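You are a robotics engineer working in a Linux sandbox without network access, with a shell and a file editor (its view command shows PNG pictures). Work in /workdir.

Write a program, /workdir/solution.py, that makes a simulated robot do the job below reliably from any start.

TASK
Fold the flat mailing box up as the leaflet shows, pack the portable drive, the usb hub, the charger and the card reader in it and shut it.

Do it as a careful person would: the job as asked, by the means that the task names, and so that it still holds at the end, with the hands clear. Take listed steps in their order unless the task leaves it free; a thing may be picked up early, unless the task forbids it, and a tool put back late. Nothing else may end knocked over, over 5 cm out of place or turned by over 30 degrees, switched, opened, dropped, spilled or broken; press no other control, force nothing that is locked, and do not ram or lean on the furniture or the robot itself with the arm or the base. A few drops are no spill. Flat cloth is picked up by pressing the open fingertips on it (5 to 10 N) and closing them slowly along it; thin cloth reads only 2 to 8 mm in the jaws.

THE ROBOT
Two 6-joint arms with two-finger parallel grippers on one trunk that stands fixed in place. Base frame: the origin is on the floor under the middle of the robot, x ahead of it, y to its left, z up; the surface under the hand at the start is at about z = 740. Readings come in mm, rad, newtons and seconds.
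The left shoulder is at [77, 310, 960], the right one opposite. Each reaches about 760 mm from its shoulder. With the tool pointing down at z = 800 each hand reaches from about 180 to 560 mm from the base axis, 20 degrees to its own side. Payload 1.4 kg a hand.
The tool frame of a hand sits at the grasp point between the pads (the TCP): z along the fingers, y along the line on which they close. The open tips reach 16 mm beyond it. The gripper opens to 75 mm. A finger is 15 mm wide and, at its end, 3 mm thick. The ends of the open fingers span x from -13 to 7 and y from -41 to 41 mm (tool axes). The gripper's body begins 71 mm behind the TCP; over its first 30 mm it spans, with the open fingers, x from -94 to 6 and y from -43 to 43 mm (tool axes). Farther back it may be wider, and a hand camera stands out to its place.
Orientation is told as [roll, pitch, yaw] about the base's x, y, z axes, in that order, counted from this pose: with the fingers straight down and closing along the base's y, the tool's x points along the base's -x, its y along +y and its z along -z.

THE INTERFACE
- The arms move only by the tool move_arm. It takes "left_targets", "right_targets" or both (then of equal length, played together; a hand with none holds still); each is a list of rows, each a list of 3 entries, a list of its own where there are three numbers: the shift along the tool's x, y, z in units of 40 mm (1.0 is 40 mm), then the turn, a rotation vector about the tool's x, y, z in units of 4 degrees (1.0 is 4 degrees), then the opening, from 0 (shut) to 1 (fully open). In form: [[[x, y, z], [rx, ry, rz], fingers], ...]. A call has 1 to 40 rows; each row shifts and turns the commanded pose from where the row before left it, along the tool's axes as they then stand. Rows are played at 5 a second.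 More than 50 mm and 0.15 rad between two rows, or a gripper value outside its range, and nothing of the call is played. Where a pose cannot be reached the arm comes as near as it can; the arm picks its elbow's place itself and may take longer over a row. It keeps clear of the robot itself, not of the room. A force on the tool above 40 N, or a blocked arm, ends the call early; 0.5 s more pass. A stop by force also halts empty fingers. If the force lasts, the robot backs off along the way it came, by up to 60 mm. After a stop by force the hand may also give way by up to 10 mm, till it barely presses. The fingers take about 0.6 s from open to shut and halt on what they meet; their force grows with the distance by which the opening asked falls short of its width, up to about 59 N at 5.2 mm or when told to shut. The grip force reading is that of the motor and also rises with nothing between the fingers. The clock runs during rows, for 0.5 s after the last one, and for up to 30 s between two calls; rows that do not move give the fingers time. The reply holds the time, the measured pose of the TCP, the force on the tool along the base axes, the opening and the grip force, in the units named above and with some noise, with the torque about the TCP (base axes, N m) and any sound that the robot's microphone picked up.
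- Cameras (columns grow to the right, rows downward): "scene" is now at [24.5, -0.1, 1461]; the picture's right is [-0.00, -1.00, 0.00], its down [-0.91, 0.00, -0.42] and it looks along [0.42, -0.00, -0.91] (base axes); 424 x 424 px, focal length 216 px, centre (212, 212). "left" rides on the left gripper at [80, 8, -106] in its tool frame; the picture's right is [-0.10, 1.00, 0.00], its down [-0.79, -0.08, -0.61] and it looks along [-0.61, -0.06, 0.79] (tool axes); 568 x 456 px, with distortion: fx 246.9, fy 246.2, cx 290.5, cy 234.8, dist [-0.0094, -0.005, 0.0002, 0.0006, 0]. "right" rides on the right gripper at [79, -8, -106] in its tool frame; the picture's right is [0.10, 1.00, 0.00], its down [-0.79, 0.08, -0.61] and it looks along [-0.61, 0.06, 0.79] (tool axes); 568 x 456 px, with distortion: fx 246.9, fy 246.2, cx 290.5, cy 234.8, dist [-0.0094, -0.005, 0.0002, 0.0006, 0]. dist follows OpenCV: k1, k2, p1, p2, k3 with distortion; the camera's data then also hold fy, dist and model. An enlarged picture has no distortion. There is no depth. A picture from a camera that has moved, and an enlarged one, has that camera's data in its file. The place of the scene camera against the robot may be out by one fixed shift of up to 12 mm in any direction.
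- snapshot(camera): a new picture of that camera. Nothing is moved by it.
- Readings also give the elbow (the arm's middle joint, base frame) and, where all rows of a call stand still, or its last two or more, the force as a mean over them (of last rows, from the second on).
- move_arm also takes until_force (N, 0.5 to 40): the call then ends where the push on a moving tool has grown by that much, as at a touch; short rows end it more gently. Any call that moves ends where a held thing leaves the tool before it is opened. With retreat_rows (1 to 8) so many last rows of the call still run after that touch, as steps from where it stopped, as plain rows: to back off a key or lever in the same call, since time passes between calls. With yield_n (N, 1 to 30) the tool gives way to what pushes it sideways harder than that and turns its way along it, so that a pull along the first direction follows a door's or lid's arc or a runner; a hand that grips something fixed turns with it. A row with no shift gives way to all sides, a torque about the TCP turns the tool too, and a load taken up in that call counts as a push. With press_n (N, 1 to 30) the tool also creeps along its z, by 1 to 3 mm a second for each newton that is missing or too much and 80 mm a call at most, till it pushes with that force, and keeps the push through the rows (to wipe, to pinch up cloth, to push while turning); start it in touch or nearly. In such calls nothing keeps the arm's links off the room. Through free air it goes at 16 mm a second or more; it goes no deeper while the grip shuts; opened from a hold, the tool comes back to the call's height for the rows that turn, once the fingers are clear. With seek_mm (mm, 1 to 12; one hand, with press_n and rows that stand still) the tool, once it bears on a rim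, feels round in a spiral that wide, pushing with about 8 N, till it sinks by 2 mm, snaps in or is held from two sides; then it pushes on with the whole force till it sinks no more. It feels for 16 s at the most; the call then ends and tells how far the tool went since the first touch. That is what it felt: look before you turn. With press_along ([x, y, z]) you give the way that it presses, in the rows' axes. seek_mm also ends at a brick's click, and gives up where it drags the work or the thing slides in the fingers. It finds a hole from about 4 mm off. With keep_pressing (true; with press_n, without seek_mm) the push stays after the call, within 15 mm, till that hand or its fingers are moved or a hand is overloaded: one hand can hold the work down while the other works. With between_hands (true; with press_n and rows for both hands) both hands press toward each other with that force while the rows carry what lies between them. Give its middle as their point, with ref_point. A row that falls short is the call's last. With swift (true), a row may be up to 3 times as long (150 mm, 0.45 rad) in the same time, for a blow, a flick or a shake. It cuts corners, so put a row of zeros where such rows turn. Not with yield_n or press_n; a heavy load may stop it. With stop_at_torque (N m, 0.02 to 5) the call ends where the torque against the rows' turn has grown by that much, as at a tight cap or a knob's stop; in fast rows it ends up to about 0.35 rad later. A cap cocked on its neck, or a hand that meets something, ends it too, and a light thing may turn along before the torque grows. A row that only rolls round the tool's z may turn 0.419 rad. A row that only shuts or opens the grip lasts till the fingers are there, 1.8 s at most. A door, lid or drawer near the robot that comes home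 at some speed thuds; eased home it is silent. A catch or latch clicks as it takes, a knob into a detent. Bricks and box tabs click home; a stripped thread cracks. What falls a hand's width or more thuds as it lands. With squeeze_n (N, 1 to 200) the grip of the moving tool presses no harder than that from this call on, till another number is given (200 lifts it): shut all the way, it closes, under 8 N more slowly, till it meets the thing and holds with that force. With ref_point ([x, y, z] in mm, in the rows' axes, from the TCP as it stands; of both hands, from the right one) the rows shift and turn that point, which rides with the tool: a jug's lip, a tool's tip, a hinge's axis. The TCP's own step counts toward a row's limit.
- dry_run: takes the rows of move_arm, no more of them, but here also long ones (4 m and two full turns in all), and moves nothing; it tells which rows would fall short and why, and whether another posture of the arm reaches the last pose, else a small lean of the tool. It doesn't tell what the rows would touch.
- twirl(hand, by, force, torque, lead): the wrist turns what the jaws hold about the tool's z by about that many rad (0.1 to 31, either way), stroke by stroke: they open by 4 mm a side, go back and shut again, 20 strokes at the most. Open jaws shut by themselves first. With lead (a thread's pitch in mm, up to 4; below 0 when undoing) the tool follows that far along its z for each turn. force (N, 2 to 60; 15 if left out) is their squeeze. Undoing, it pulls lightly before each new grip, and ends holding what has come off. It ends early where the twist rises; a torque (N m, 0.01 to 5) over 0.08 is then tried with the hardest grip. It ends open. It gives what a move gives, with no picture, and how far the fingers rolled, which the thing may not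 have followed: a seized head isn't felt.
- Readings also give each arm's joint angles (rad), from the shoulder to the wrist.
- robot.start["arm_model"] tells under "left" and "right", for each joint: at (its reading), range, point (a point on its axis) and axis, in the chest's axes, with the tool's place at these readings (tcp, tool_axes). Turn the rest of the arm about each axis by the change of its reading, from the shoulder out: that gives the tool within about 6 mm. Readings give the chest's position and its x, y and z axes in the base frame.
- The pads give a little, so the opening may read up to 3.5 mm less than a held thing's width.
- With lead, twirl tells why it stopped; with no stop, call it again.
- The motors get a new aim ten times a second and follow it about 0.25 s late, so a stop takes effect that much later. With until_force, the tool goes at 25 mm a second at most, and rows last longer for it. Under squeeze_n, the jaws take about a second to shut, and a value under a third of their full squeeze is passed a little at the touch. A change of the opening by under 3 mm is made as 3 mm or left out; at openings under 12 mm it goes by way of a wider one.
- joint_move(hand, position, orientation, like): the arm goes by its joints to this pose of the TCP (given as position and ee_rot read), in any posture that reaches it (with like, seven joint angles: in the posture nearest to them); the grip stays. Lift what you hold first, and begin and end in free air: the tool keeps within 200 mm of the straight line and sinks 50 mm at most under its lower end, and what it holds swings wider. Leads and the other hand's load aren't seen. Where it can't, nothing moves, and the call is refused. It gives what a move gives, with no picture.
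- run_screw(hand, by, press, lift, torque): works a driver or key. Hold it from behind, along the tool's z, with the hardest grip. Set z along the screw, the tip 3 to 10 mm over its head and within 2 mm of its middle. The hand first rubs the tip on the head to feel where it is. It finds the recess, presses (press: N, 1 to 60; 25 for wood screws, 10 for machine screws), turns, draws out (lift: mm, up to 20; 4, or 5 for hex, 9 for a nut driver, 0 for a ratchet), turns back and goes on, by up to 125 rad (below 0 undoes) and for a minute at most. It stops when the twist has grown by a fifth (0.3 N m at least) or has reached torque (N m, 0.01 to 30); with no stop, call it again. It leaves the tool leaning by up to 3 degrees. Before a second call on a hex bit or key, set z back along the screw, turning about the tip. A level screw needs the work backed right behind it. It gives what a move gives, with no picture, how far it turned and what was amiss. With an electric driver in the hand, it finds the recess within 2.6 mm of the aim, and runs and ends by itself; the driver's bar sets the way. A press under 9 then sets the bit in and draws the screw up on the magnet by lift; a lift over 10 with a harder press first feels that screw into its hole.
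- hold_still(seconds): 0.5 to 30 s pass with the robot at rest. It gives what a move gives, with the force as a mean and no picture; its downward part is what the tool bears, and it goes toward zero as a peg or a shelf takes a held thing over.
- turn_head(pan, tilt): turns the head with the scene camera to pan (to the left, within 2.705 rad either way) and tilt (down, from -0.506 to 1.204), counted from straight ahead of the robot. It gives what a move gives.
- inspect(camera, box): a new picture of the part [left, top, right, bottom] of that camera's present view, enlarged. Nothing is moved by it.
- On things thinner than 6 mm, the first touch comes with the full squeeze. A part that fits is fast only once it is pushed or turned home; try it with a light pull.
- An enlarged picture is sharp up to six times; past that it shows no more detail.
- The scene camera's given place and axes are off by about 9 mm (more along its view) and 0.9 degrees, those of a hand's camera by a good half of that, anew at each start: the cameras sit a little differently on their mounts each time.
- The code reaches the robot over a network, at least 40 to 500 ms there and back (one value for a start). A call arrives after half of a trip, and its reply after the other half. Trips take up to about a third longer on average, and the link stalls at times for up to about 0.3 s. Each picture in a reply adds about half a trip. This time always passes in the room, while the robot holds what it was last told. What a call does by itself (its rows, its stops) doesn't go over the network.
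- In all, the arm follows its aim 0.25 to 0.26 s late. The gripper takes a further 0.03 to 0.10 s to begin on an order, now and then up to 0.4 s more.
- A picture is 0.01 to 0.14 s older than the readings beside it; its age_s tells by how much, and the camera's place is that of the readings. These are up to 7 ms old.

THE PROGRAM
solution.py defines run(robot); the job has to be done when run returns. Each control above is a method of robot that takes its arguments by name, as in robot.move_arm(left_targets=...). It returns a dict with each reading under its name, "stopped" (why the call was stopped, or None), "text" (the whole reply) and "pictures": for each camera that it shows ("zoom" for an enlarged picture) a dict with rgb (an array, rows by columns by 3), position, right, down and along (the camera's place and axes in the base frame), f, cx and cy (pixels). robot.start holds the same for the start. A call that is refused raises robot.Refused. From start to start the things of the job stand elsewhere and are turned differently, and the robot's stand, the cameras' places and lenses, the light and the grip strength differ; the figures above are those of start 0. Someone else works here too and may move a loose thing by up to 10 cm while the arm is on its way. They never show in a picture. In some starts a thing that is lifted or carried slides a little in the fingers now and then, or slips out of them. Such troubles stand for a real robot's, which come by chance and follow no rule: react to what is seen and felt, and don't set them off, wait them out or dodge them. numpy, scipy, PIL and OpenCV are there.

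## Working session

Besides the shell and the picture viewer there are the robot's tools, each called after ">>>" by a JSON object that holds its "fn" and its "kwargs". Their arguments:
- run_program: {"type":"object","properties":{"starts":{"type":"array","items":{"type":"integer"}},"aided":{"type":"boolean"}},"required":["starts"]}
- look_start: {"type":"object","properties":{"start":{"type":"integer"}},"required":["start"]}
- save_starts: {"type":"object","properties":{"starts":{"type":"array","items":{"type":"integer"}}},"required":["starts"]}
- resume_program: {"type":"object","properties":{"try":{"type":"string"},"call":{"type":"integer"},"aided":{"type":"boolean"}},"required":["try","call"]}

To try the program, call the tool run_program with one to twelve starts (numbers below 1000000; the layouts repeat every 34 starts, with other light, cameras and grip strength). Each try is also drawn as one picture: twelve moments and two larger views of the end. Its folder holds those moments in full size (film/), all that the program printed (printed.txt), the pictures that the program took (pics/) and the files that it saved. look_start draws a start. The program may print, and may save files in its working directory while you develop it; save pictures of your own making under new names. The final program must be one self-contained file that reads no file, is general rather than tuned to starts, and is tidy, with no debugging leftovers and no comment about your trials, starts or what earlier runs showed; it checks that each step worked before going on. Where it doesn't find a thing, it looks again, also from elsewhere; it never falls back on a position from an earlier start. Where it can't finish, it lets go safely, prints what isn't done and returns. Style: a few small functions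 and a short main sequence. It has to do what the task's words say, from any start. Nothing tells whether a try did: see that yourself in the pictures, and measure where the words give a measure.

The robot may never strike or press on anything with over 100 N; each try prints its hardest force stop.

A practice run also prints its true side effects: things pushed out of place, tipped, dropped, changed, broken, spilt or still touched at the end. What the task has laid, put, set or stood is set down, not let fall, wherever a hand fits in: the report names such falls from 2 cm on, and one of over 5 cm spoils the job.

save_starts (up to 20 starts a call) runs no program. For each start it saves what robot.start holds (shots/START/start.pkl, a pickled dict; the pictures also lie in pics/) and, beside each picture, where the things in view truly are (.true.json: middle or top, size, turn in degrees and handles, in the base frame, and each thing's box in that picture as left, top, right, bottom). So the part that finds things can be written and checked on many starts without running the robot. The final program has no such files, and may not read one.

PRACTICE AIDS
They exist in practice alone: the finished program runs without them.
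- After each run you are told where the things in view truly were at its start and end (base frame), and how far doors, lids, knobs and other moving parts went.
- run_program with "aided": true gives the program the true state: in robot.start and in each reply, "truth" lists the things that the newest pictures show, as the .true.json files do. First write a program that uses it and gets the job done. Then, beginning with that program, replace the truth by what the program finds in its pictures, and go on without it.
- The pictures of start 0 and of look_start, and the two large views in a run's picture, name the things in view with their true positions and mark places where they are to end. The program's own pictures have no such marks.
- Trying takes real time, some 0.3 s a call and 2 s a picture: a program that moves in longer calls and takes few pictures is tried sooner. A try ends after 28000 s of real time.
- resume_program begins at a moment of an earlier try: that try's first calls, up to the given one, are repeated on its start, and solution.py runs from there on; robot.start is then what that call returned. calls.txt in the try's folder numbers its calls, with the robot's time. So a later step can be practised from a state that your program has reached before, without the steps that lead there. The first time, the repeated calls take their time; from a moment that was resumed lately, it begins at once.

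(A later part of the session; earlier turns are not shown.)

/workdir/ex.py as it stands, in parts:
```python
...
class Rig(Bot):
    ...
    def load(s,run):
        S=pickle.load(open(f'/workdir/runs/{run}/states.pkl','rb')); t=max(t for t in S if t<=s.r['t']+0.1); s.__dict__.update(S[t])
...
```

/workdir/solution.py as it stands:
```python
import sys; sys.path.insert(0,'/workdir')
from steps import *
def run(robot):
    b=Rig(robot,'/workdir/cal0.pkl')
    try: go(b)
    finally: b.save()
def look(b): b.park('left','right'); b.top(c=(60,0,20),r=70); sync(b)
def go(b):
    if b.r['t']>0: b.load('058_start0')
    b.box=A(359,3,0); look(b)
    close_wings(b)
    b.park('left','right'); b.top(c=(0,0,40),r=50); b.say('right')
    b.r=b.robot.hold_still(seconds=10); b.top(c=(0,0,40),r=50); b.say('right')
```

```bash
cd /workdir; cat cal.py; cat vis.py; cat coll.py; cat fake.py; cat last.sh pr.sh; cat runs/007_start0/solution.py
```

```text
from vis import *
TABLE=740.; THICK=2.6
SIGN={'left':1,'right':-1}; OTHER={'left':'right','right':'left'}
def grav(h,a):
    p,R,pts,axes=fk(h,a,True)
    ms=[(1.4,(pts[1]+pts[2])/2,1),(1.0,(pts[2]+pts[3])/2,2),(0.45,(pts[3]+pts[4])/2,3),(0.4,pts[4]+R[:,2]*10,4),(0.75,p+R@A(-30,0,-95),5)]
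    t=np.zeros(6)
    for m,c,j in ms:
        t[:j+1]+=(axes[:j+1]*np.cross(c-pts[:j+1],[0,0,-9.81*m])).sum(1)/1000
    return t
G0=A(0,10,5,0,0,0)
SIG=np.r_[[2,2,2,6,6,6],[30,30,30],[1,1,1],[5,5,6],[.8,.8,.8],[0.01,.15,.3,1,1,1]]
class Model:
    def __init__(s,h): s.h=h; s.x=np.zeros(24); s.mount0=None
    def true(s,a,x=None,g=None):
        x=s.x if x is None else x; g=grav(s.h,a) if g is None else g
        p,R=fk(s.h,a+np.radians(x[:6]+x[18:]*(g-G0)))
        W=rotv(np.radians(x[9:12])); c=A(400,0,750)
        return c+W@(p-c)+x[6:9],W@R
    def command(s,p,R):
        x=s.x; W=rotv(np.radians(x[9:12])); c=A(400,0,750)
        at,m=ik(s.h,c+W.T@(p-c-x[6:9]),W.T@R)
        a=at-np.radians(x[:6]+x[18:]*(grav(s.h,at)-G0))
        return a,(min((a-LO).min(),(HI-a).min(),a[2]-0.45) if m>-0.2 else m)
    def mount(s,x=None):
        x=s.x if x is None else x
        return s.mount0[0]+x[12:15],rotv(np.radians(x[15:18]))@s.mount0[1]
    def camera(s,a,x=None,g=None):
        p,R=s.true(a,x,g); c,Q=s.mount(x); return p+R@c,R@Q
    def fit(s,views,tips):
        def f(x):
            r=[x/SIG]
            for v in views:
                r.append(((proj(v['pic'],*s.camera(v['a'],x,v['g']),v['X'])-v['q'])*v['n']).sum(1)*np.sqrt(10/len(v['X']))/0.7)
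            if tips:
                r.append((proj(views[0]['pic'],*s.mount(x),A([6,-38.6,16],[6,38.6,16]))-np.median(tips,0)).ravel()/0.15)
            return np.concatenate(r)
        s.x=least_squares(f,s.x,x_scale=SIG,max_nfev=12).x
        return f(s.x)
def outline(box):
    P,N,_=blank_edges(); Rb=Rz(box[2]); return P@Rb.T+A(box[0],box[1],TABLE+THICK),N@Rb.T
def find_blank(pic):
    ch,lum=chroma(pic); cell=4
    x,y=np.meshgrid(np.arange(0,950,cell),np.arange(-550,550,cell),indexing='ij')
    q=proj(pic,*campose(pic),np.stack([x,y,0*x+TABLE],-1))
    C=look(ch,q); near=(x>250)&(x<700)&(abs(y)<330)
    table=np.nanpercentile(C[near],30)
    C=np.nan_to_num(np.clip((C-table)/0.1,0,1),nan=0).astype(np.float32)
    poly=np.r_[HALF,A(*HALF)[::-1]*[1,-1]]; best=(-1e9,)
    for yaw in range(-60,61,2):
        m=np.zeros((171,171),np.uint8); cv2.fillPoly(m,[np.int32(np.round((poly@Rz(yaw)[:2,:2].T)[:,::-1]/cell+85))],1)
        ring=cv2.dilate(m,np.ones((11,11)))-m; inner=m-cv2.erode(m,np.ones((11,11)))
        S=cv2.filter2D(C,-1,np.float32(0.5*m/m.sum()+0.5*inner/inner.sum()-ring/ring.sum()),borderType=cv2.BORDER_CONSTANT)
        i=np.unravel_index(S.argmax(),S.shape); best=max(best,(S[i],x[i],y[i],yaw))
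    return best[0],A(*best[1:])
def coarse(pic,c,R,X,N):
    """turn the camera so that the outline lies on the card's edges"""
    ch,lum=chroma(pic); ch=cv2.GaussianBlur(ch,(0,0),2); ch=np.where(cv2.erode(lum,np.ones((5,5)))>50,ch,np.nan); best=(-1,R)
    for roll in range(-9,10,3):
      for a in np.arange(-13,13.1,1.3):
        Qs=[R@rotv(np.radians([a,b,roll])) for b in np.arange(-13,13.1,1.3)]
        d=np.array([look(ch,proj(pic,c,Q,(X-9*N)[::3]))-look(ch,proj(pic,c,Q,(X+9*N)[::3])) for Q in Qs])
        sc=np.nansum(np.where(d<0.2,np.clip(d,-0.05,0.1),0),1)
        if sc.max()>best[0]: best=(sc.max(),Qs[sc.argmax()])
    return best[1]
def jway(b,h,a1,g=None,rate=0.075):
    a0,_=ik(h,*b.cmd[h][:2]); g=b.cmd[h][2] if g is None else g
    n=int(np.abs(a1-a0).max()/rate)+1
    while True:
        w=[(*fk(h,a0+(a1-a0)*k/n),g) for k in range(0,n+1)]
        if all(np.linalg.norm(u[0]-v[0])<45 and np.linalg.norm(logr(u[1].T@v[1]))<0.14 for u,v in zip(w,w[1:])): return w[1:]
        n+=1
def park_joints(h): return ik(h,A(250,SIGN[h]*390,985),Rz(SIGN[h]*20)@R0)[0]
def view(b,M,h,box,first):
    pic=b.snap(h,tag='cal'); a=ik(h,*b.pose(h))[0]
    if M.mount0 is None: M.mount0=mount_of(pic,*b.pose(h))
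    X,N=outline(box); c,R=M.camera(a)
    if first: R=coarse(pic,c,R,X,N)
    cam,ok,res,tgt,n=pnp(pic,c,R,X,N,(20,12,6,3))
    idx=np.nonzero(ok)[0][abs(res)<1.2]
    tips=[find_tip(pic,M.mount0,y) for y in (-39,39)]
    return dict(pic=pic,a=a,g=grav(h,a),X=X[idx],q=tgt[idx],n=n[idx],cam=cam,good=len(idx)>90 and len(idx)>0.8*ok.sum(),tips=None if tips[0] is None or tips[1] is None else np.array(tips))
def locate(b):
    b.play({h:jway(b,h,park_joints(h),1) for h in SIGN})
    b.robot.turn_head(pan=0,tilt=1.0)
    pic=b.snap('scene',tag='start'); sc,box=find_blank(pic)
    X,N=outline(box); q=proj(pic,*campose(pic),X); lo,hi=q.min(0),q.max(0); r=(hi-lo).max()/2+10; m=(lo+hi)/2
    z=b.snap('scene',tag='blank',box=[int(m[0]-r),int(m[1]-r),int(m[0]+r),int(m[1]+r)])
    c0,Q0=campose(z)
    (c,Q),ok,res,tgt,n=pnp(z,c0,Q0,X,N,(10,6,3))
    f=lambda x:((proj(z,c0,Q0,outline(x)[0][ok])-tgt[ok])*n[ok]).sum(1)
    box=least_squares(f,box,loss='cauchy').x
    (c,Q),ok,res,tgt,n=pnp(z,c0,Q0,*outline(box),(6,3))
    print('blank',round(sc,2),box,ok.sum(),np.median(abs(res)).round(2),c-c0,np.degrees(logr(Q@Q0.T)))
    return box,(c-c0,Q@Q0.T)
from lib import *
from scipy.optimize import least_squares
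from scipy.ndimage import map_coordinates
HALF=[(289,0),(289,82),(251,91.5),(251,98),(245,98),(231,134.5),(165,134.5),(152,127),(139,118),(129.5,109.5),(124,102),(123,98),(122,105),(122,135),(104,145),(69,145),(69,146.7),(-69,146.7),(-69,145),(-108,145),(-127.5,134),(-127.5,103.5),(-118,102.5),(-118,98.5),(-165,96),(-165,0)]
def samples(poly,step=4,minlen=9,skip=()):
    P=[];N=[];I=[]
    for i,(a,b) in enumerate(zip(poly[:-1],poly[1:])):
        a=A(*a);b=A(*b);L=np.linalg.norm(b-a)
        if L<minlen or i in skip: continue
        t=(b-a)/L
        for s in np.linspace(2.5,L-2.5,max(2,int(L/step))):
            P.append(a+t*s);N.append([t[1],-t[0]]);I.append(i)
    return np.array(P),np.array(N),np.array(I)
def blank_edges():
    P,N,I=samples(HALF)
    m=A(1,-1)
    P=np.r_[P,P*m];N=np.r_[N,N*m];I=np.r_[I,I]
    for sg in (1,-1):
        pass
    return np.c_[P,np.zeros(len(P))],np.c_[N,np.zeros(len(P))],I
def campose(pic):
    R=np.array([pic['right'],pic['down'],pic['along']],float).T
    U,_,Vt=np.linalg.svd(R); return np.array(pic['position'],float),U@Vt
def proj(pic,c,R,X):
    d=(X-c)@R; z=np.maximum(d[...,2],1); x=d[...,0]/z; y=d[...,1]/z
    if 'dist' in pic:
        k1,k2,p1,p2,k3=pic['dist']; r2=np.minimum(x*x+y*y,4); s=1+k1*r2+k2*r2*r2+k3*r2**3
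        x,y=x*s+2*p1*x*y+p2*(r2+2*x*x), y*s+p1*(r2+2*y*y)+2*p2*x*y
    return np.stack([pic['cx']+pic['f']*x-0.5,pic['cy']+pic.get('fy',pic['f'])*y-0.5],-1)
def chroma(pic):
    if 'ch' not in pic:
        im=cv2.GaussianBlur(pic['rgb'].astype(np.float32),(0,0),0.8)+1
        pic['ch']=np.log(im[...,0]/im[...,1]); pic['lum']=im.mean(2)
    return pic['ch'],pic['lum']
def look(img,q): return map_coordinates(img,[q[...,1],q[...,0]],order=1,mode='constant',cval=np.nan)
def find_edges(pic,q,n,rng,w=3):
    ch,lum=chroma(pic)
    t=np.arange(-rng-w-1,rng+w+1.01,0.5)
    tang=n[:,::-1]*[1,-1]
    pts=q[:,None]+n[:,None]*t[:,None]
    C=np.mean([look(ch,pts+tang[:,None]*k) for k in(-1.5,0,1.5)],0); L=look(lum,pts)
    k=int(2*w); ker=np.r_[-np.ones(k),0,np.ones(k)]/k
    from scipy.ndimage import convolve1d,minimum_filter1d,maximum_filter1d
    G=convolve1d(np.nan_to_num(C),ker,axis=1)
    L=np.nan_to_num(L)
    ok=minimum_filter1d(L,2*k+3,axis=1)>0.6*maximum_filter1d(L,2*k+3,axis=1)
    ok&=minimum_filter1d(L,2*k+3,axis=1)>45
    G=np.where(ok&(np.abs(t)<=rng)&(G<0.2),G,0)
    j=np.argmax(G*(1-0.3*(t/rng)**2),1); r=np.arange(len(q)); g=G[r,j]
    j=np.clip(j,1,len(t)-2); a,b,c=G[r,j-1],G[r,j],G[r,j+1]
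    sub=np.clip(0.5*(a-c)/np.minimum(a-2*b+c,-1e-9),-1,1)*((a>0)&(c>0))
    return t[j]+sub*0.5,g
def pnp(pic,c,R,X,N,sched=(30,20,10,5,3)):
    c0,Ra=c.copy(),R.copy(); x=np.zeros(6)
    cam=lambda x:(c0+x[:3],rotv(x[3:]/200)@Ra)
    for rng in sched:
        q=proj(pic,*cam(x),X); t=proj(pic,*cam(x),X+np.cross([0,0,1],N))-q
        n=t[:,::-1]*[1,-1]; n/=np.linalg.norm(n,axis=1)[:,None]+1e-9
        n*=np.sign(((proj(pic,*cam(x),X+N)-q)*n).sum(1))[:,None]
        d,g=find_edges(pic,q,n,rng); ok=g>0.055
        tgt=q+n*d[:,None]
        f=lambda x:np.r_[((proj(pic,*cam(x),X[ok])-tgt[ok])*n[ok]).sum(1),x/30]
        s=least_squares(f,x,loss='cauchy',f_scale=max(0.7,rng/5)); x=s.x
    res=f(x)[:-6]
    return cam(x),ok,res,tgt,n

def mount_of(pic,p,R):
    c,Rc=campose(pic); return R.T@(c-p),R.T@Rc
def find_tip(pic,mount,y):
    """pixel of the end of the finger whose middle is at tool y"""
    guess=proj(pic,*mount,A(6,y,16)); root=proj(pic,*mount,A(6,y+np.sign(y)*2.2,-8))
    d=(guess-root)/np.linalg.norm(guess-root); e=A(-d[1],d[0])
    s,t=np.meshgrid(np.arange(-45,28,0.25),np.arange(-30,30,0.25),indexing='ij')
    img=look(cv2.GaussianBlur(pic['rgb'][...,0].astype(np.float32),(0,0),0.5),guess+s[...,None]*d+t[...,None]*e)
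    dark,light=np.percentile(img[:40],15),np.median(img[-100:])
    if light<1.7*dark: return None
    n,lab=cv2.connectedComponents((img<(dark+light)/2).astype(np.uint8))
    k=np.bincount(lab[0],minlength=n)[1:]
    if not len(k) or k.max()==0: return None
    m=lab==k.argmax()+1
    w=m.sum(1); top=np.nonzero(w>=8)[0].max()
    if top>len(w)-8 or top<40 or w[top-20]>50 or w[top-39]>70: return None
    rows=slice(top-14,top-4)
    return guess+d*s[top,0]+e*t[rows][m[rows]].mean()
from cal import *
def chain(a,b,r,n): return [(*(A(*a)+(A(*b)-A(*a))*k),r) for k in np.linspace(0,1,n)]
HAND=np.array(chain((-44,0,-166),(-44,0,-105),36,4)+chain((-20,-25,-86),(-20,25,-86),24,3)+chain((-72,-25,-86),(-72,25,-86),24,3)+chain((0,0,-150),(70,0,-115),13,5)+[(82,0,-108,26)]+chain((0,0,10),(-30,0,-55),10,4))
def balls(h,a):
    p,R,pts,ax=fk(h,a,True)
    return np.r_[np.c_[p+HAND[:,:3]@R.T,HAND[:,3]],chain(pts[2],pts[3],42,8),chain(pts[3],pts[4],48,3)]
def gap(al,ar,who=False):
    L,R=balls('left',al),balls('right',ar); D=np.linalg.norm(L[:,None,:3]-R[:,:3],axis=2)-L[:,None,3]-R[:,3]
    return (D.min(),np.unravel_index(D.argmin(),D.shape)) if who else D.min()
if __name__=='__main__':
    import sys
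    for run in sys.argv[1:]:
        log,ml=pickle.load(open(f'runs/{run}_start0/log.pkl','rb')); cur={}; out=[]
        for h in SIGN:
            if log: cur[h]=ik(h,*readpose(log[0]['read'],h))[0]
        for h,ac,am,F,T in ml:
            cur[h]=am
            if len(cur)==2: g,w=gap(cur['left'],cur['right'],True); out.append(f'{g:.0f}({w[0]},{w[1]})')
        print(run,' '.join(out))
"""offline stand-in for the robot: checks that every aim of solution.py can be reached"""
import sys,pickle,runpy,numpy as np
from lib import *
class Fake:
    class Refused(Exception): pass
    def __init__(s):
        s.start=pickle.load(open('shots/0/start.pkl','rb')); s.r=dict(s.start); s.P={h:list(readpose(s.r,h)) for h in ('left','right')}; s.t=0
    def move_arm(s,**k):
        r=dict(s.r); r['text']='t:'; r['stopped']=None
        for h in s.P:
            for d,w,g in k.get(h+'_targets',[]):
                p,R=s.P[h]; assert np.linalg.norm(d)*40<=50 and np.radians(np.linalg.norm(w)*4)<=0.15,(d,w)
                s.P[h]=[p+R@A(*d)*40,R@rotv(np.radians(A(*w)*4))]; r[h+'_opening']=75*g
            r[h+'_position']=s.P[h][0]; r[h+'_ee_rot']=Rot.from_matrix(s.P[h][1]@R0).as_euler('xyz')
        import coll; print('%.0f'%coll.gap(ik('left',*s.P['left'])[0],ik('right',*s.P['right'])[0]),end=' ')
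        s.t+=0.8+0.2*max(len(v) for n,v in k.items() if n.endswith('targets')); s.r=r; return r
    def __getattr__(s,n): return lambda **k:dict(s.r,pictures=dict(s.start['pictures'],zoom=s.start['pictures']['scene']))
import ex; ex.Rig.say=lambda *a:0; ex.Rig.save=lambda *a:0
import steps; steps.resync=lambda *a:0
tip=ex.Rig.tip
ex.Rig.tip=lambda s,h,at=None:(s.aim[h].p,s.aim[h].R) if at is None else tip(s,h,at)
f=Fake(); runpy.run_path('solution.py')['run'](f); print('ok',f.t)
#!/bin/bash
# last.sh [cols size] : montage of the newest run's pictures
d=$(ls -d runs/* | tail -1); python3 mont.py tmp/a.png ${1:-4} ${2:-400} $(ls $d/pics/*.png | grep -v /000_ | tail -n ${3:-16}); echo $d; head -n ${4:-0} $d/printed.txt
#!/bin/bash
d=$(ls -d runs/* | tail -1); sed -n ${1:-1},${2:-200}p $d/printed.txt | sed 's/[LR][BF]E=[0-9]* //g; s/[LR]S=[0-9]* //g; s/[IF]W=[0-9]* //g; s/WT=[0-9]* //'
import sys; sys.path.insert(0,'/workdir')
from cal import *
def run(robot):
    b=Bot(robot)
    box,sc=locate(b)
    rng=np.random.default_rng(2); out={'box':box}
    for h in ('right','left'):
        M=Model(h); V=[]; sg=SIGN[h]; poses=[]
        X,N=outline(box)
        while len(poses)<22:
            k=len(poses)
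            p=A(box[0],box[1],0)+Rz(box[2])@A(rng.uniform(-60,120),rng.uniform(-110,110),rng.uniform(820,880))
            R=Rz(rng.uniform(-110,110)-sg*30)@Ry(rng.uniform(-25,30))@Rx(rng.uniform(-30,30))@R0
            a,m=ik(h,p,R); c=p+R@A(80,0,-106)
            if m<0.2 or c[0]<220 or p[0]<290: continue
            d=(X-c)@R@Ry(-37); vis=(d[:,2]>0)&(abs(d[:,1]/d[:,2])<1.0)&(d[:,0]/d[:,2]>-0.25)&(d[:,0]/d[:,2]<0.85)
            if vis.sum()<(230 if k==0 else 170): continue
            poses.append(a)
        poses=poses[:1]+sorted(poses[1:],key=lambda a:a[5])
        for k in (3,10,17):
            for s in (1,-1): poses+=[('via',poses[k]+s*0.05),poses[k]]
        for k,a in enumerate(poses):
            if isinstance(a,tuple): b.play({h:jway(b,h,a[1])}); continue
            w=jway(b,h,a); b.play({h:w+w[-1:]*2})
            v=view(b,M,h,box,len(V)<2); v['k']=k; v['acmd']=a
            if v['good']:
                V.append(v)
                if len(V)<5: M.fit(V,[v['tips'] for v in V if v['tips'] is not None])
            else: print('bad',k,len(v['X']))
        b.play({h:jway(b,h,park_joints(h))})
        out[h]=(V,M.mount0)
    pickle.dump(out,open('cal.pkl','wb'))
```

View /workdir/start0/pics/000_scene.png

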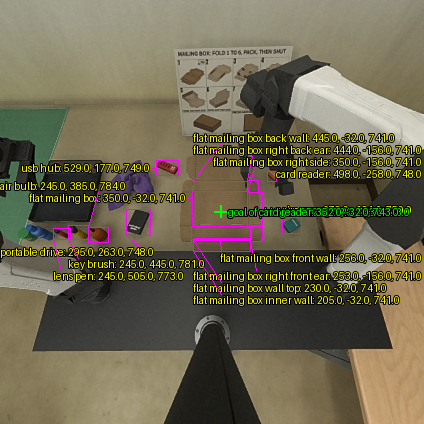

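```bash
cd /workdir; ls runs | head -70 | tr '\n' ' '; ls runs/001*/pics runs/002*/pics | head -60; ls tmp; cat shots/0/pics/000_scene.true.json | head -c 6000
```

```text
002_start0 003_start0 004_start0 005_start0 005_start8 006_start0 007_start0 007_start9 008_start0 009_start0 010_start0 011_start0 012_start0 013_start0 014_start0 015_start0 016_start0 017_start0 018_start0 019_start0 020_start0 021_start0 022_start0 023_start0 024_start0 025_start0 026_start0 027_start0 028_start0 029_start0 030_start0 031_start0 032_start0 033_start0 034_start0 035_start0 036_start0 037_start0 038_start0 039_start0 040_start0 041_start0 042_start0 043_start0 044_start0 045_start0 046_start0 047_start0 048_start0 049_start0 050_start0 051_start0 052_start0 053_start0 054_start0 055_start0 056_start0 057_start0 058_start0 059_start0 060_start0 061_start0 062_start0 runs/002_start0/pics:
000_left.json
000_left.png
000_right.json
000_right.png
000_scene.json
000_scene.png
002_zoom.json
002_zoom.png
003_zoom.json
003_zoom.png
005_scene.json
005_scene.png
a.png
b.png
pnp.pkl
{"time_s": 0.0, "things": [{"name": "flat mailing box", "centre": [350.0, -32.0, 741.0], "size": [203.0, 143.0, 3.0], "yaw": -90.0, "tilt": 0, "foot_top_z": [740.0, 743.0], "box": [192, 191, 249, 226]}, {"name": "portable drive", "centre": [295.0, 263.0, 748.0], "size": [54.0, 84.0, 17.0], "yaw": -107.0, "tilt": 0, "foot_top_z": [740.0, 757.0], "box": [126, 209, 150, 235]}, {"name": "flat mailing box inside", "top": [352.0, -32.0, 743.0], "size": [176.0, 106.0], "yaw": -90.0}, {"name": "usb hub", "centre": [529.0, 177.0, 749.0], "size": [32.0, 86.0, 18.0], "yaw": -27.0, "tilt": 0, "foot_top_z": [740.0, 758.0], "box": [156, 160, 178, 175]}, {"name": "charger", "centre": [278.0, -281.0, 750.0], "size": [40.0, 52.0, 20.0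], "yaw": 28.0, "tilt": 0, "foot_top_z": [740.0, 760.0], "box": [282, 217, 301, 233]}, {"name": "card reader", "centre": [498.0, -258.0, 748.0], "size": [40.0, 66.0, 16.0], "yaw": -143.0, "tilt": 0, "foot_top_z": [740.0, 756.0], "box": [267, 171, 276, 181]}, {"name": "key brush", "centre": [245.0, 445.0, 781.0], "size": [24.0, 24.0, 83.0], "yaw": -90.0, "tilt": 0, "foot_top_z": [740.0, 823.0], "box": [68, 225, 88, 239]}, {"name": "lens pen", "centre": [245.0, 505.0, 773.0], "size": [16.0, 16.0, 66.0], "yaw": -90.0, "tilt": 0, "foot_top_z": [740.0, 806.0], "box": [53, 228, 70, 239]}, {"name": "flat mailing box right side", "centre": [350.0, -156.0, 741.0], "moves": "turns", "axis": [-1.0, 0.0, 0.0], "pivot": [350.0, -133.0, 741.0], "now": 0.0, "shut_open": [90.0, 0.0], "box": [247, 192, 262, 226]}, {"name": "flat mailing box right front ear", "centre": [253.0, -156.0, 741.0], "handles": [[231.0, -151.0, 741.0]], "moves": "turns", "axis": [0.0, 1.0, 0.0], "pivot": [282.0, -156.0, 741.0], "now": -0.0, "shut_open": [90.0, 0.0], "box": [250, 225, 262, 241]}, {"name": "air bulb", "centre": [245.0, 385.0, 784.0], "size": [42.0, 42.0, 88.0], "yaw": -90.0, "tilt": 0, "foot_top_z": [740.0, 828.0], "box": [88, 227, 108, 242]}, {"name": "flat mailing box front wall", "centre": [256.0, -32.0, 741.0], "moves": "turns", "axis": [0.0, 1.0, 0.0], "pivot": [279.0, -32.0, 741.0], "now": -0.0, "shut_open": [90.0, 0.0], "box": [191, 226, 251, 239]}, {"name": "flat mailing box wall top", "centre": [230.0, -32.0, 741.0], "moves": "turns", "axis": [0.0, 1.0, 0.0], "pivot": [234.0, -32.0, 741.0], "now": -0.0, "shut_open": [90.0, 0.0], "box": [193, 238, 250, 240]}, {"name": "flat mailing box inner wall", "centre": [205.0, -32.0, 741.0], "handles": [[191.0, -32.0, 741.0]], "moves": "turns", "axis":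 [0.0, 1.0, 0.0], "pivot": [227.0, -32.0, 741.0], "now": 0.0, "shut_open": [90.0, 0.0], "box": [193, 240, 250, 251]}, {"name": "flat mailing box right back ear", "centre": [444.0, -156.0, 741.0], "handles": [[463.0, -152.0, 741.0]], "moves": "turns", "axis": [0.0, -1.0, 0.0], "pivot": [418.0, -157.0, 741.0], "now": 0.0, "shut_open": [90.0, 0.0], "box": [247, 180, 258, 192]}, {"name": "flat mailing box back wall", "centre": [445.0, -32.0, 741.0], "moves": "turns", "axis": [0.0, -1.0, 0.0], "pivot": [422.0, -32.0, 741.0], "now": -0.0, "shut_open": [90.0, 0.0], "box": [193, 181, 247, 191]}]}ls: cannot access 'runs/001*/pics': No such file or directory
```

View /workdir/runs/002_start0/pics/002_zoom.png

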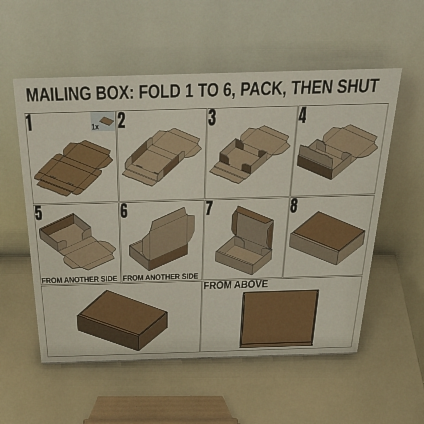

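```bash
cd /workdir; python3 - <<'E'
import pickle
log,ml=pickle.load(open('runs/058_start0/log.pkl','rb'))
for n,t in log[-1]['truth'].items(): print(n,{k:v for k,v in t.items() if k not in('name','box')})
E
cat runs/062_start0/printed.txt | cut -c1-220
```

```text
flat mailing box {'centre': [337.0, 3.0, 741.0], 'size': [203.0, 143.0, 3.0], 'yaw': -90.0, 'tilt': 0, 'foot_top_z': [740.0, 743.0]}
portable drive {'centre': [295.0, 263.0, 748.0], 'size': [54.0, 84.0, 17.0], 'yaw': -107.0, 'tilt': 0, 'foot_top_z': [740.0, 757.0]}
inside {'top': [339.0, 3.0, 743.0], 'size': [176.0, 106.0], 'yaw': -90.0}
usb hub {'centre': [529.0, 177.0, 749.0], 'size': [32.0, 86.0, 18.0], 'yaw': -27.0, 'tilt': 0, 'foot_top_z': [740.0, 758.0]}
charger {'centre': [278.0, -281.0, 750.0], 'size': [40.0, 52.0, 20.0], 'yaw': 28.0, 'tilt': 0, 'foot_top_z': [740.0, 760.0]}
card reader {'centre': [498.0, -258.0, 748.0], 'size': [40.0, 66.0, 16.0], 'yaw': -143.0, 'tilt': 0, 'foot_top_z': [740.0, 756.0]}
key brush {'centre': [245.0, 445.0, 781.0], 'size': [24.0, 24.0, 83.0], 'yaw': -90.0, 'tilt': 0, 'foot_top_z': [740.0, 823.0]}
air bulb {'centre': [245.0, 385.0, 784.0], 'size': [42.0, 42.0, 88.0], 'yaw': -90.0, 'tilt': 0, 'foot_top_z': [740.0, 828.0]}
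lens pen {'centre': [245.0, 505.0, 773.0], 'size': [16.0, 16.0, 66.0], 'yaw': -90.0, 'tilt': 0, 'foot_top_z': [740.0, 806.0]}
purple cloth {'centre': [446.0, 296.0, 760.0], 'corners': [[392.0, 222.0, 742.0], [571.0, 291.0, 741.0], [445.0, 407.0, 742.0], [341.0, 377.0, 741.0]], 'top_z': 803.0, 'own_corners': [[392.0, 222.0, 742.0], [460.0, 269.0, 741.0], [571.0, 291.0, 741.0], [341.0, 377.0, 741.0]], 'lies_open': 0.31}
kit tray {'centre': [426.0, 540.0, 753.0], 'size': [210.0, 258.0, 26.0], 'yaw': -90.0, 'tilt': 0, 'foot_top_z': [740.0, 766.0]}
right side {'centre': [337.0, -99.0, 764.0], 'moves': 'turns', 'axis': [-1.0, 0.01, 0.0], 'pivot': [337.0, -99.0, 741.0], 'now': 89.3, 'shut_open': [90.0, 0.0]}
left side {'centre': [338.0, 104.0, 764.0], 'moves': 'turns', 'axis': [1.0, -0.01, 0.0], 'pivot': [338.0, 104.0, 741.0], 'now': 91.7, 'shut_open': [90.0, 0.0]}
right lid wing {'centre': [463.0, -106.0, 839.0], 'handles': [[459.0, -113.0, 853.0]], 'moves': 'turns', 'axis': [-0.47, 0.0, -0.88], 'pivot': [473.0, -95.0, 831.0], 'now': 51.3, 'shut_open': [90.0, 0.0]}
right front ear {'centre': [269.0, -70.0, 764.0], 'handles': [[269.0, -48.0, 760.0]], 'moves': 'turns', 'axis': [0.0, 0.01, -1.0], 'pivot': [269.0, -99.0, 765.0], 'now': 89.6, 'shut_open': [90.0, 0.0]}
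left lid wing {'centre': [465.0, 110.0, 839.0], 'handles': [[462.0, 118.0, 852.0]], 'moves': 'turns', 'axis': [0.47, 0.0, 0.88], 'pivot': [475.0, 99.0, 831.0], 'now': 47.4, 'shut_open': [90.0, 0.0]}
hold l [-71.3  28.7  45.1] lag [ 3.3 -8.7  1.9] F [-3  3 15] BW=42 FW=91 LBE=92 LS=92 LF=80 RBE=92 RFE=90 RLW=51 RS=89 WT=90 | 337,3,741 y0 t0
behind r [179.4 -77.2  93.6] lag [ 2.7 -2.8  0.8] F [ 3 -1 -2] BW=42 FW=91 LS=92 L=19 LF=80 RBE=92 RFE=90 RLW=51 RS=89 WT=90 | 338,3,741 y0 t0
100 r [ 67.2 -80.2 141.1] lag [4.2 0.2 1.3] F [2 1 0] BW=75 FW=91 LS=92 L=26 LF=80 RBE=92 RFE=90 RLW=51 RS=89 WT=90 | 338,3,741 y0 t0
120 r [ 21.7 -51.6 135.9] lag [3.5 0.6 2. ] F [2 1 0] FW=90 LLW=47 LS=92 L=31 LF=80 RBE=92 RFE=90 RLW=51 RS=89 WT=90 | 338,2,741 y0 t0
open r [ 21.6 -52.1 134.6] lag [3.6 1.1 3.3] F [2 0 1] FW=90 LLW=47 LS=92 L=32 LF=80 RBE=92 RFE=90 RLW=51 RS=89 WT=90 | 338,2,741 y0 t0
134 r [ -0.2 -54.5 119. ] lag [-0.2  3.5  4. ] F [2 1 1] FW=90 LLW=47 LS=92 L=46 LF=80 RBE=92 RFE=90 RLW=51 RS=89 WT=90 | 338,2,741 y0 t0
alone r [ -2.7 -56.  118.6] lag [2.3 5.  4.4] F [1 0 2] BW=55 FW=89 LBE=92 LLW=47 LS=92 L=24 LF=80 RBE=92 RLW=51 WT=90 | 223,22,741 y-51 t0
there l [  1.6  49.4 123.6] lag [-0.5  1.6  0.8] F [ 2 -2  0] BW=54 FW=89 LBE=92 LLW=47 LS=92 L=24 LF=80 RBE=92 RLW=51 WT=90 | 221,23,741 y-50 t0
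 r [ -3.6 -56.1 118.4] lag [3.2 5.1 4.6] F [1 0 1] BW=54 FW=89 LBE=92 LLW=47 LS=92 L=24 LF=80 RBE=92 RLW=51 WT=90 | 221,23,741 y-50 t0
sq l [ -1.8  24.5 130.4] lag [ 1.4 22.1 -7.4] F [ 1 -1  0] BW=54 FW=89 LBE=92 LLW=46 LS=92 L=23 LF=80 RBE=92 RLW=51 WT=90 | 215,36,741 y-44 t0
 r [ -1.8 -25.4 132.7] lag [  1.4 -21.2  -9.6] F [1 0 0] BW=54 FW=89 LBE=92 LLW=46 LS=92 L=23 LF=80 RBE=92 RLW=51 WT=90 | 215,36,741 y-44 t0
140 l [ -8.2  27.6 122.3] lag [ 0.2 19.  -7.2] F [ 1 -2  0] BW=54 FW=89 LBE=92 LLW=45 LS=92 L=24 LF=80 RBE=92 RLW=51 WT=90 | 214,38,742 y-44 t0
 r [ -9.5 -28.8 123.4] lag [  1.5 -17.8  -8.3] F [2 0 0] BW=54 FW=89 LBE=92 LLW=45 LS=92 L=24 LF=80 RBE=92 RLW=51 WT=90 | 214,38,742 y-44 t0
147 l [-16.9  28.8 112.3] lag [ 1.1 17.8 -7.4] F [1 0 1] BW=54 FW=89 LBE=92 LLW=43 LS=92 L=24 LF=80 RBE=92 RLW=51 WT=90 | 212,41,741 y-46 t0
 r [-17.6 -30.2 111.8] lag [  1.9 -16.4  -6.9] F [0 0 0] BW=54 FW=89 LBE=92 LLW=43 LS=92 L=24 LF=80 RBE=92 RLW=51 WT=90 | 212,41,741 y-46 t0
153 l [-21.9  29.1 103. ] lag [ 0.5 17.5 -7.6] F [ 0 -1  0] BW=52 FW=89 LBE=92 LLW=41 LS=92 L=24 LF=80 RBE=92 RLW=51 WT=90 | 210,48,741 y-48 t0
 r [-22.6 -31.4 101.7] lag [  1.2 -15.2  -6.3] F [0 1 0] BW=52 FW=89 LBE=92 LLW=41 LS=92 L=24 LF=80 RBE=92 RLW=51 WT=90 | 210,48,741 y-48 t0
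158 l [-26.1  30.8  92.2] lag [ 0.9 15.8 -5. ] F [-1  0  0] BW=52 FW=89 LBE=92 LLW=41 LS=92 L=24 LF=80 RBE=92 RLW=51 WT=90 | 209,51,741 y-50 t0
 r [-25.9 -31.5  93.8] lag [  0.6 -15.1  -6.7] F [ 1 -1  0] BW=52 FW=89 LBE=92 LLW=41 LS=92 L=24 LF=80 RBE=92 RLW=51 WT=90 | 209,51,741 y-50 t0
rel l [-28.7  54.3  80.8] lag [ 3.4 -3.3  6.3] F [0 1 0] BW=48 IW=89 LBE=92 LLW=40 LS=92 L=22 LF=80 RBE=92 RLW=51 WT=90 | 209,57,741 y-53 t0
rel l [ -7.6  50.4 128.3] lag [-0.8  0.6  0.5] F [ 0  0 -1] BW=48 IW=89 LBE=92 LLW=40 LS=92 L=22 LF=80 RBE=92 RLW=51 WT=90 | 209,57,741 y-53 t0
 r [ -85.3 -388.5  226.2] lag [0. 0. 0.] F [1 0 0] FW=89 LS=92 LF=80 RLW=51 WT=90 | 209,57,741 y-53 t0
 r [ -85.  -389.   226.6] lag [-0.3  0.5 -0.4] F [ 0 -1  0] FW=89 LS=92 LF=80 RLW=51 WT=90 | 209,57,741 y-53 t0
```

```bash
cd /workdir; for r in 052 054; do echo == $r; cat runs/${r}_start0/solution.py | tail -n +6; head -c 600 runs/${r}_start0/calls.txt | head -3; wc -l runs/${r}_start0/calls.txt; cut -c1-170 runs/${r}_start0/printed.txt | sed 's/[LR][BF]E=[0-9]* //g; s/[LR]S=[0-9]* //g; s/[IF]W=[0-9]* //g; s/WT=[0-9]* //' | head -50; done
```

```text
== 052
    finally: b.save()
def go(b):
    b.t0=A(350,-32,0); b.box0=b.box.copy(); resync(b,'left'); resync(b,'right'); b.top(c=(100,0,20),r=70); sync(b)
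    fold_flat(b,'left',(190,97),0,37,(180,-45),Rx(20)@ori(0,-28),-16,t0=45,f=4.5); b.park('left'); sync(b)
    turn_box(b,(400,60,-90)); b.park('right'); b.top(c=(100,0,20),r=75); sync(b); print(b.box)
    fold_flat(b,'right',(251,0),90,38,(183,0),Rx(-35)@ori(0,-5),-5,wait=8,f=7.5,hF=21)
    b.park('left','right'); b.top(c=(100,0,20),r=75); b.say('right')
1 1.2 s turn_head
2 4.6 s move_arm
3 4.8 s snapshot
322 runs/052_start0/calls.txt
resync left [-4.2 -1.8 -3.5] [-0.5  1.   0. ]
resync right [ 0.3  0.3 -0.1] [0. 0. 0.]
under l [188.  126.5   6.3] lag [2.  0.5 1.7] F [-2  0  1] BW=13 LLW=56 RLW=100 | 347,-28,741 y-2 t0
hold r [171.2 -50.3   2.4] lag [ 8.8  5.3 -0.4] F [-3 -2  8] BW=12 LLW=56 RLW=100 | 349,-28,757 y-3 t12
hold r [169.1 -51.6  -0.7] lag [10.9  6.6  2.7] F [-2 -2 19] BW=12 LLW=56 RLW=100 | 349,-28,757 y-3 t13
th46 r24 f4.5 l [188.9 107.7  18.5] lag [1.1 3.8 0.6] F [-2  1 -1] BW=12 LLW=60 RLW=100 | 349,-28,757 y-3 t13
th84 r33 f4.5 l [191.3  93.6  34. ] lag [-1.3  8.1 -8.4] F [-1  3 -2] BW=12 LLW=94 RLW=100 | 349,-28,757 y-3 t13
th112 r37 f3.5 l [194.3  76.   35.5] lag [-4.3  8.2 -7.7] F [-1  3  3] BW=12 LLW=117 RLW=100 | 349,-28,757 y-3 t13
th129 r37 f3.5 l [195.8  67.5  30.3] lag [-5.8  6.  -8.2] F [-1  2  4] BW=12 LLW=132 RLW=100 | 349,-28,757 y-3 t13
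th146 r36 f3.5 l [196.   62.3  21.4] lag [-6.   6.8 -5.3] F [0 0 3] BW=12 LLW=149 RLW=100 | 349,-28,757 y-3 t13
over l [189.9  65.9   5.9] lag [ 0.1 -0.5  1.1] F [-4  1 24] BW=12 LLW=172 RLW=100 | 349,-28,757 y-3 t13
held l [189.9  66.1   5.8] lag [ 0.1 -0.7  1.2] F [-4  2 24] BW=12 LLW=172 RLW=100 | 349,-28,757 y-3 t13
rel l [188.9 101.9  67.6] lag [ 1.1 -1.5  2.4] F [-2  1  0] BW=12 LLW=100 RLW=100 | 349,-28,757 y-3 t13
free r [180.7 -44.6  72.8] lag [-0.7 -0.4 -2.8] F [ 0  0 -1] BW=13 LLW=100 RLW=100 | 348,-28,741 y-2 t0
grip 8.7 r [-69.  -17.1  25.7] lag [1.  2.1 2.3] F [ 0 -1  1] BW=13 | 348,-28,742 y-2 t0
turned r [-68.  -15.7  26.3] lag [-0.   0.7  1.7] F [ 4 -2  0] BW=13 | 378,60,743 y-90 t1
free r [-67.3 -14.2  77.1] lag [-0.7 -0.8  0.9] F [0 0 0] BW=13 | 379,60,741 y-90 t0
[400.   59.8 -89.8]
under r [281.2  -1.    6.4] lag [0.8 1.  1.6] F [ 0  2 -1] BW=13 LLW=100 RLW=100 | 379,60,741 y-90 t0
hold l [179.8  -4.8   3.8] lag [ 3.2  4.8 -1.8] F [-2 -2  4] BW=13 LLW=100 L=4 LF=8 RLW=100 | 379,57,757 y-90 t13
hold l [176.1  -3.9  -2.1] lag [6.9 3.9 4.1] F [-4 -3 24] BW=13 LLW=100 LF=21 RLW=100 | 379,57,757 y-90 t13
th10 r36 f7.5 r [279.9  -1.2   7.5] lag [2.1 1.2 0.5] F [ 2 -1 -4] BW=13 LLW=100 LF=21 RLW=100 | 379,57,757 y-90 t13
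th49 r30 f7.5 r [260.5  -0.4  23.9] lag [ 5.   0.4 -9.5] F [ 6  1 -2] BW=13 LLW=100 LF=65 RLW=100 | 379,57,757 y-90 t13
th64 r28 f5.0 r [254.7   0.2  26.1] lag [-1.2 -0.2  0.9] F [ 6  2 -2] BW=13 LLW=100 LF=81 RLW=100 | 379,57,757 y-90 t13
th78 r26 f4.9 r [247.9   0.2  27. ] lag [-1.5 -0.2  2. ] F [ 6  0 -2] BW=13 LLW=100 LF=97 RLW=100 | 379,57,757 y-90 t13
th104 r33 f4.9 r [234.3   1.2  33.8] lag [ 5.1 -1.2 -4.6] F [ 4 -1  0] BW=13 LLW=100 LF=119 RLW=100 | 379,57,757 y-90 t13
th124 r32 f3.7 r [226.3   1.4  27.6] lag [ 2.8 -1.4 -2.5] F [ 2 -1  3] BW=13 LLW=100 LF=136 RLW=100 | 379,57,757 y-90 t13
th146 r30 f3.5 r [219.9   1.2  18.1] lag [ 2.8 -1.2  0.5] F [ 2 -1  3] BW=13 LLW=100 LF=154 RLW=100 | 379,57,757 y-90 t13
over r [220.8  -0.5   5.6] lag [-2.7  0.5  1.4] F [ 2  0 25] BW=13 LLW=100 LF=172 RLW=100 | 379,57,757 y-90 t13
held r [220.8  -0.5   5.6] lag [-2.6  0.5  1.4] F [ 1  0 25] BW=13 LLW=100 LF=172 RLW=100 | 379,57,757 y-90 t13
rel r [254.3  -1.   69.3] lag [-0.2  1.   0.7] F [1 0 0] BW=13 LLW=100 LF=103 RLW=100 | 379,57,757 y-90 t13
free l [182.9   1.3  72.8] lag [ 0.1 -1.3 -2.8] F [0 0 0] BW=13 LLW=100 LF=103 RLW=100 | 379,58,741 y-90 t0
 r [ 446.4 -128.1  225.6] lag [0. 0. 0.] F [1 0 0] LF=103 RLW=100 | 379,58,741 y-90 t0
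== 054
    finally: b.save()
def go(b):
    b.t0=A(350,-32,0); b.box0=b.box.copy(); resync(b,'left'); resync(b,'right'); b.top(c=(100,0,20),r=70); sync(b)
    if abs(b.box[2])<45: b.box=A(400,58,-90); b.aim={h:W(*b.tip(h,TIP),0) for h in SIGN}
    fold_flat(b,'right',(251,0),90,38,(183,0),Rx(-35)@ori(0,-5),-5,f=7.5,hF=21,end=138); b.park('left','right'); b.top(c=(100,0,20),r=70); sync(b)
    shut(b)
    b.park('left','right'); b.top(c=(0,0,40),r=50); b.say('right')
    b.r=b.robot.hold_still(seconds=10); b.top(c=(0,0,40),r=50); b.say('right')
1 1.2 s turn_head
2 4.6 s move_arm
3 4.8 s snapshot
355 runs/054_start0/calls.txt
resync left [ 0.5 -0.3  0.1] [ 0.  -0.1 -0.1]
resync right [0.1 0.  0. ] [-0.1  0.   0. ]
under r [281.6  -1.6   6.6] lag [0.4 1.6 1.4] F [1 0 0] BW=13 LLW=100 RLW=100 | 379,60,741 y-90 t0
hold l [180.2  -4.1   3.8] lag [ 2.8  4.1 -1.8] F [-4 -2  6] BW=13 LLW=100 L=4 LF=8 RLW=100 | 379,57,757 y-90 t13
hold l [175.7  -2.6  -2.4] lag [7.3 2.6 4.4] F [-5 -2 25] BW=13 LLW=100 LF=21 RLW=100 | 379,57,757 y-90 t13
th11 r37 f7.5 r [280.3   0.2   8.4] lag [ 1.7 -0.2 -0.4] F [ 2  0 -4] BW=13 LLW=100 LF=21 RLW=100 | 379,57,757 y-90 t13
th49 r31 f7.5 r [260.9   0.3  24.4] lag [ 4.2 -0.3 -9.5] F [7 0 0] BW=13 LLW=100 LF=64 RLW=100 | 379,57,757 y-90 t13
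th66 r28 f5.1 r [253.5   0.7  27.3] lag [-0.3 -0.7 -0.3] F [ 5  2 -3] BW=13 LLW=100 LF=84 RLW=100 | 379,57,757 y-90 t13
th82 r28 f4.8 r [246.2   1.4  28.7] lag [-1.2 -1.4  0.5] F [ 5  2 -1] BW=13 LLW=100 LF=101 RLW=100 | 379,57,757 y-90 t13
th103 r31 f4.6 r [235.4   2.   31.3] lag [ 2.1 -2.  -2.5] F [ 5  1 -1] BW=13 LLW=100 LF=120 RLW=100 | 379,57,757 y-90 t13
th118 r29 f3.9 r [229.4   1.6  27.2] lag [-0.5 -1.6 -1.9] F [ 5 -2  1] BW=13 LLW=100 LF=132 RLW=100 | 379,57,757 y-90 t13
th137 r27 f3.8 r [223.8   1.5  20.1] lag [-0.2 -1.5  0.6] F [ 2 -1  3] BW=13 LLW=100 LF=148 RLW=100 | 379,57,757 y-90 t13
th154 r27 f3.5 r [220.3   1.3  12.9] lag [-1.4 -1.3  0.3] F [2 0 4] BW=13 LLW=100 LF=163 RLW=100 | 379,57,757 y-90 t13
rel r [255.4  -1.4  68.8] lag [-1.4  1.4  1.2] F [-1  1  0] BW=13 LLW=100 LF=84 RLW=100 | 379,57,757 y-90 t13
free l [182.2   2.3  71.3] lag [ 0.8 -2.3 -1.3] F [ 1  1 -1] BW=14 LLW=100 LF=84 RLW=100 | 379,59,741 y-90 t0
hold l [-71.   -1.   47.2] lag [ 3.   1.  -0.2] F [-3 -1 14] LLW=100 LF=84 RLW=100 | 379,59,741 y-90 t0
under r [227.4  -2.9   6.1] lag [0.6 2.9 1.9] F [ 1  0 -1] LLW=100 LF=84 RLW=100 | 379,59,741 y-90 t0
30 r [215.7   1.2  78.1] lag [ 3.5 -1.2 -6.4] F [0 0 0] LLW=100 L=1 LF=84 RLW=100 | 379,59,741 y-90 t0
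50 r [180.3  -0.2 125.4] lag [ 4.2  0.2 -6.1] F [ 0 -1 -2] LLW=100 L=4 LF=84 RLW=100 | 379,59,742 y-90 t0
70 r [129.2  -1.3 155.6] lag [ 4.8  1.3 -3.6] F [ 1  0 -1] LLW=100 L=7 LF=84 RLW=100 | 379,58,742 y-90 t0
90 r [ 74.4  -0.5 166.1] lag [ 4.6  0.5 -2. ] F [ 2 -1  0] LLW=100 L=8 LF=84 RLW=100 | 379,58,742 y-90 t0
110 r [ 29.5  -2.  158.6] lag [ 2.9  2.  -0.7] F [3 0 1] LLW=100 L=20 LF=84 RLW=100 | 379,58,742 y-90 t0
125 r [  2.2  -2.9 142.1] lag [2.8 2.9 1.9] F [ 2 -2  1] LLW=100 L=36 LF=84 RLW=100 | 379,58,742 y-90 t0
140 r [-20.3  -2.8 120.4] lag [2.3 2.8 3. ] F [ 2 -2  2] BW=91 LLW=100 L=51 LF=84 RLW=100 | 379,58,741 y-90 t0
free l [-92.8  -2.3  60.8] lag [0.8 2.3 3.2] F [-1  0  2] BW=91 LLW=100 L=51 LF=84 RLW=100 | 379,59,741 y-90 t0
150 r [-30.9  -2.8 103.4] lag [1.  2.8 3.3] F [ 1 -2  1] BW=91 LLW=100 L=61 LF=84 RLW=100 | 379,59,741 y-90 t0
156 r [-35.6  -3.1  92.4] lag [-0.1  3.1  3.4] F [ 2 -2  2] BW=91 LLW=100 L=66 LF=84 RLW=100 | 379,59,741 y-90 t0
tuck l [-55.5  -2.1  67.8] lag [-2.5  2.1 -1.8] F [-2  3 -1] BW=91 LLW=100 L=67 LF=103 RLW=100 | 379,56,741 y-90 t0
161 r [-34.3  -3.9  78.8] lag [-5.6  3.9  6.5] F [ 2 -2  2] BW=90 LLW=100 L=74 LF=94 RLW=100 | 379,52,741 y-90 t0
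166 r [-34.2  -3.5  78. ] lag [-8.6  3.5 -2.5] F [ 3 -2  5] BW=90 LLW=100 L=74 LF=94 RLW=100 | 379,52,741 y-90 t0
170 r [-34.6  -3.5  77.7] lag [-10.    3.5 -10.3] F [ 5 -2  7] BW=90 LLW=100 L=74 LF=94 RLW=100 | 379,52,741 y-90 t0
free l [-141.1    0.6   89.9] lag [ 1.1 -0.6  0.1] F [ 0 -1  0] BW=91 LLW=100 L=74 LF=95 RLW=100 | 379,52,741 y-90 t0
175 r [-47.1  -1.2  77.1] lag [  1.3   1.2 -19. ] F [ 4  1 13] BW=91 LLW=100 L=74 LF=95 RLW=100 | 381,65,741 y-89 t0
180 r [-46.9  -1.5  76.2] lag [  0.5   1.5 -28.3] F [ 4  0 18] BW=91 LLW=100 L=74 LF=95 RLW=100 | 381,65,741 y-89 t0
press r [-39.4  -4.4  65.9] lag [ -7.    4.4 -18. ] F [ 5  0 30] BW=86 LLW=100 L=79 LF=88 RLW=100 | 381,65,741 y-89 t0
held r [-39.4  -4.5  65.7] lag [ -7.    4.5 -17.8] F [ 4 -1 28] BW=86 LLW=100 L=79 LF=88 RLW=100 | 381,65,741 y-89 t0
rel r [-46.4   0.5  90.1] lag [ 0.  -0.5 -2.2] F [ 1 -1  0] BW=86 LLW=100 L=73 LF=84 RLW=100 | 383,71,741 y-89 t0
 r [ 449.7 -124.7  228.5] lag [0. 0. 0.] F [0 1 1] | 389,68,741 y-89 t0
 r [ 449.7 -125.2  228.3] lag [0.  0.5 0.2] F [0 1 0] | 389,68,741 y-89 t0
```

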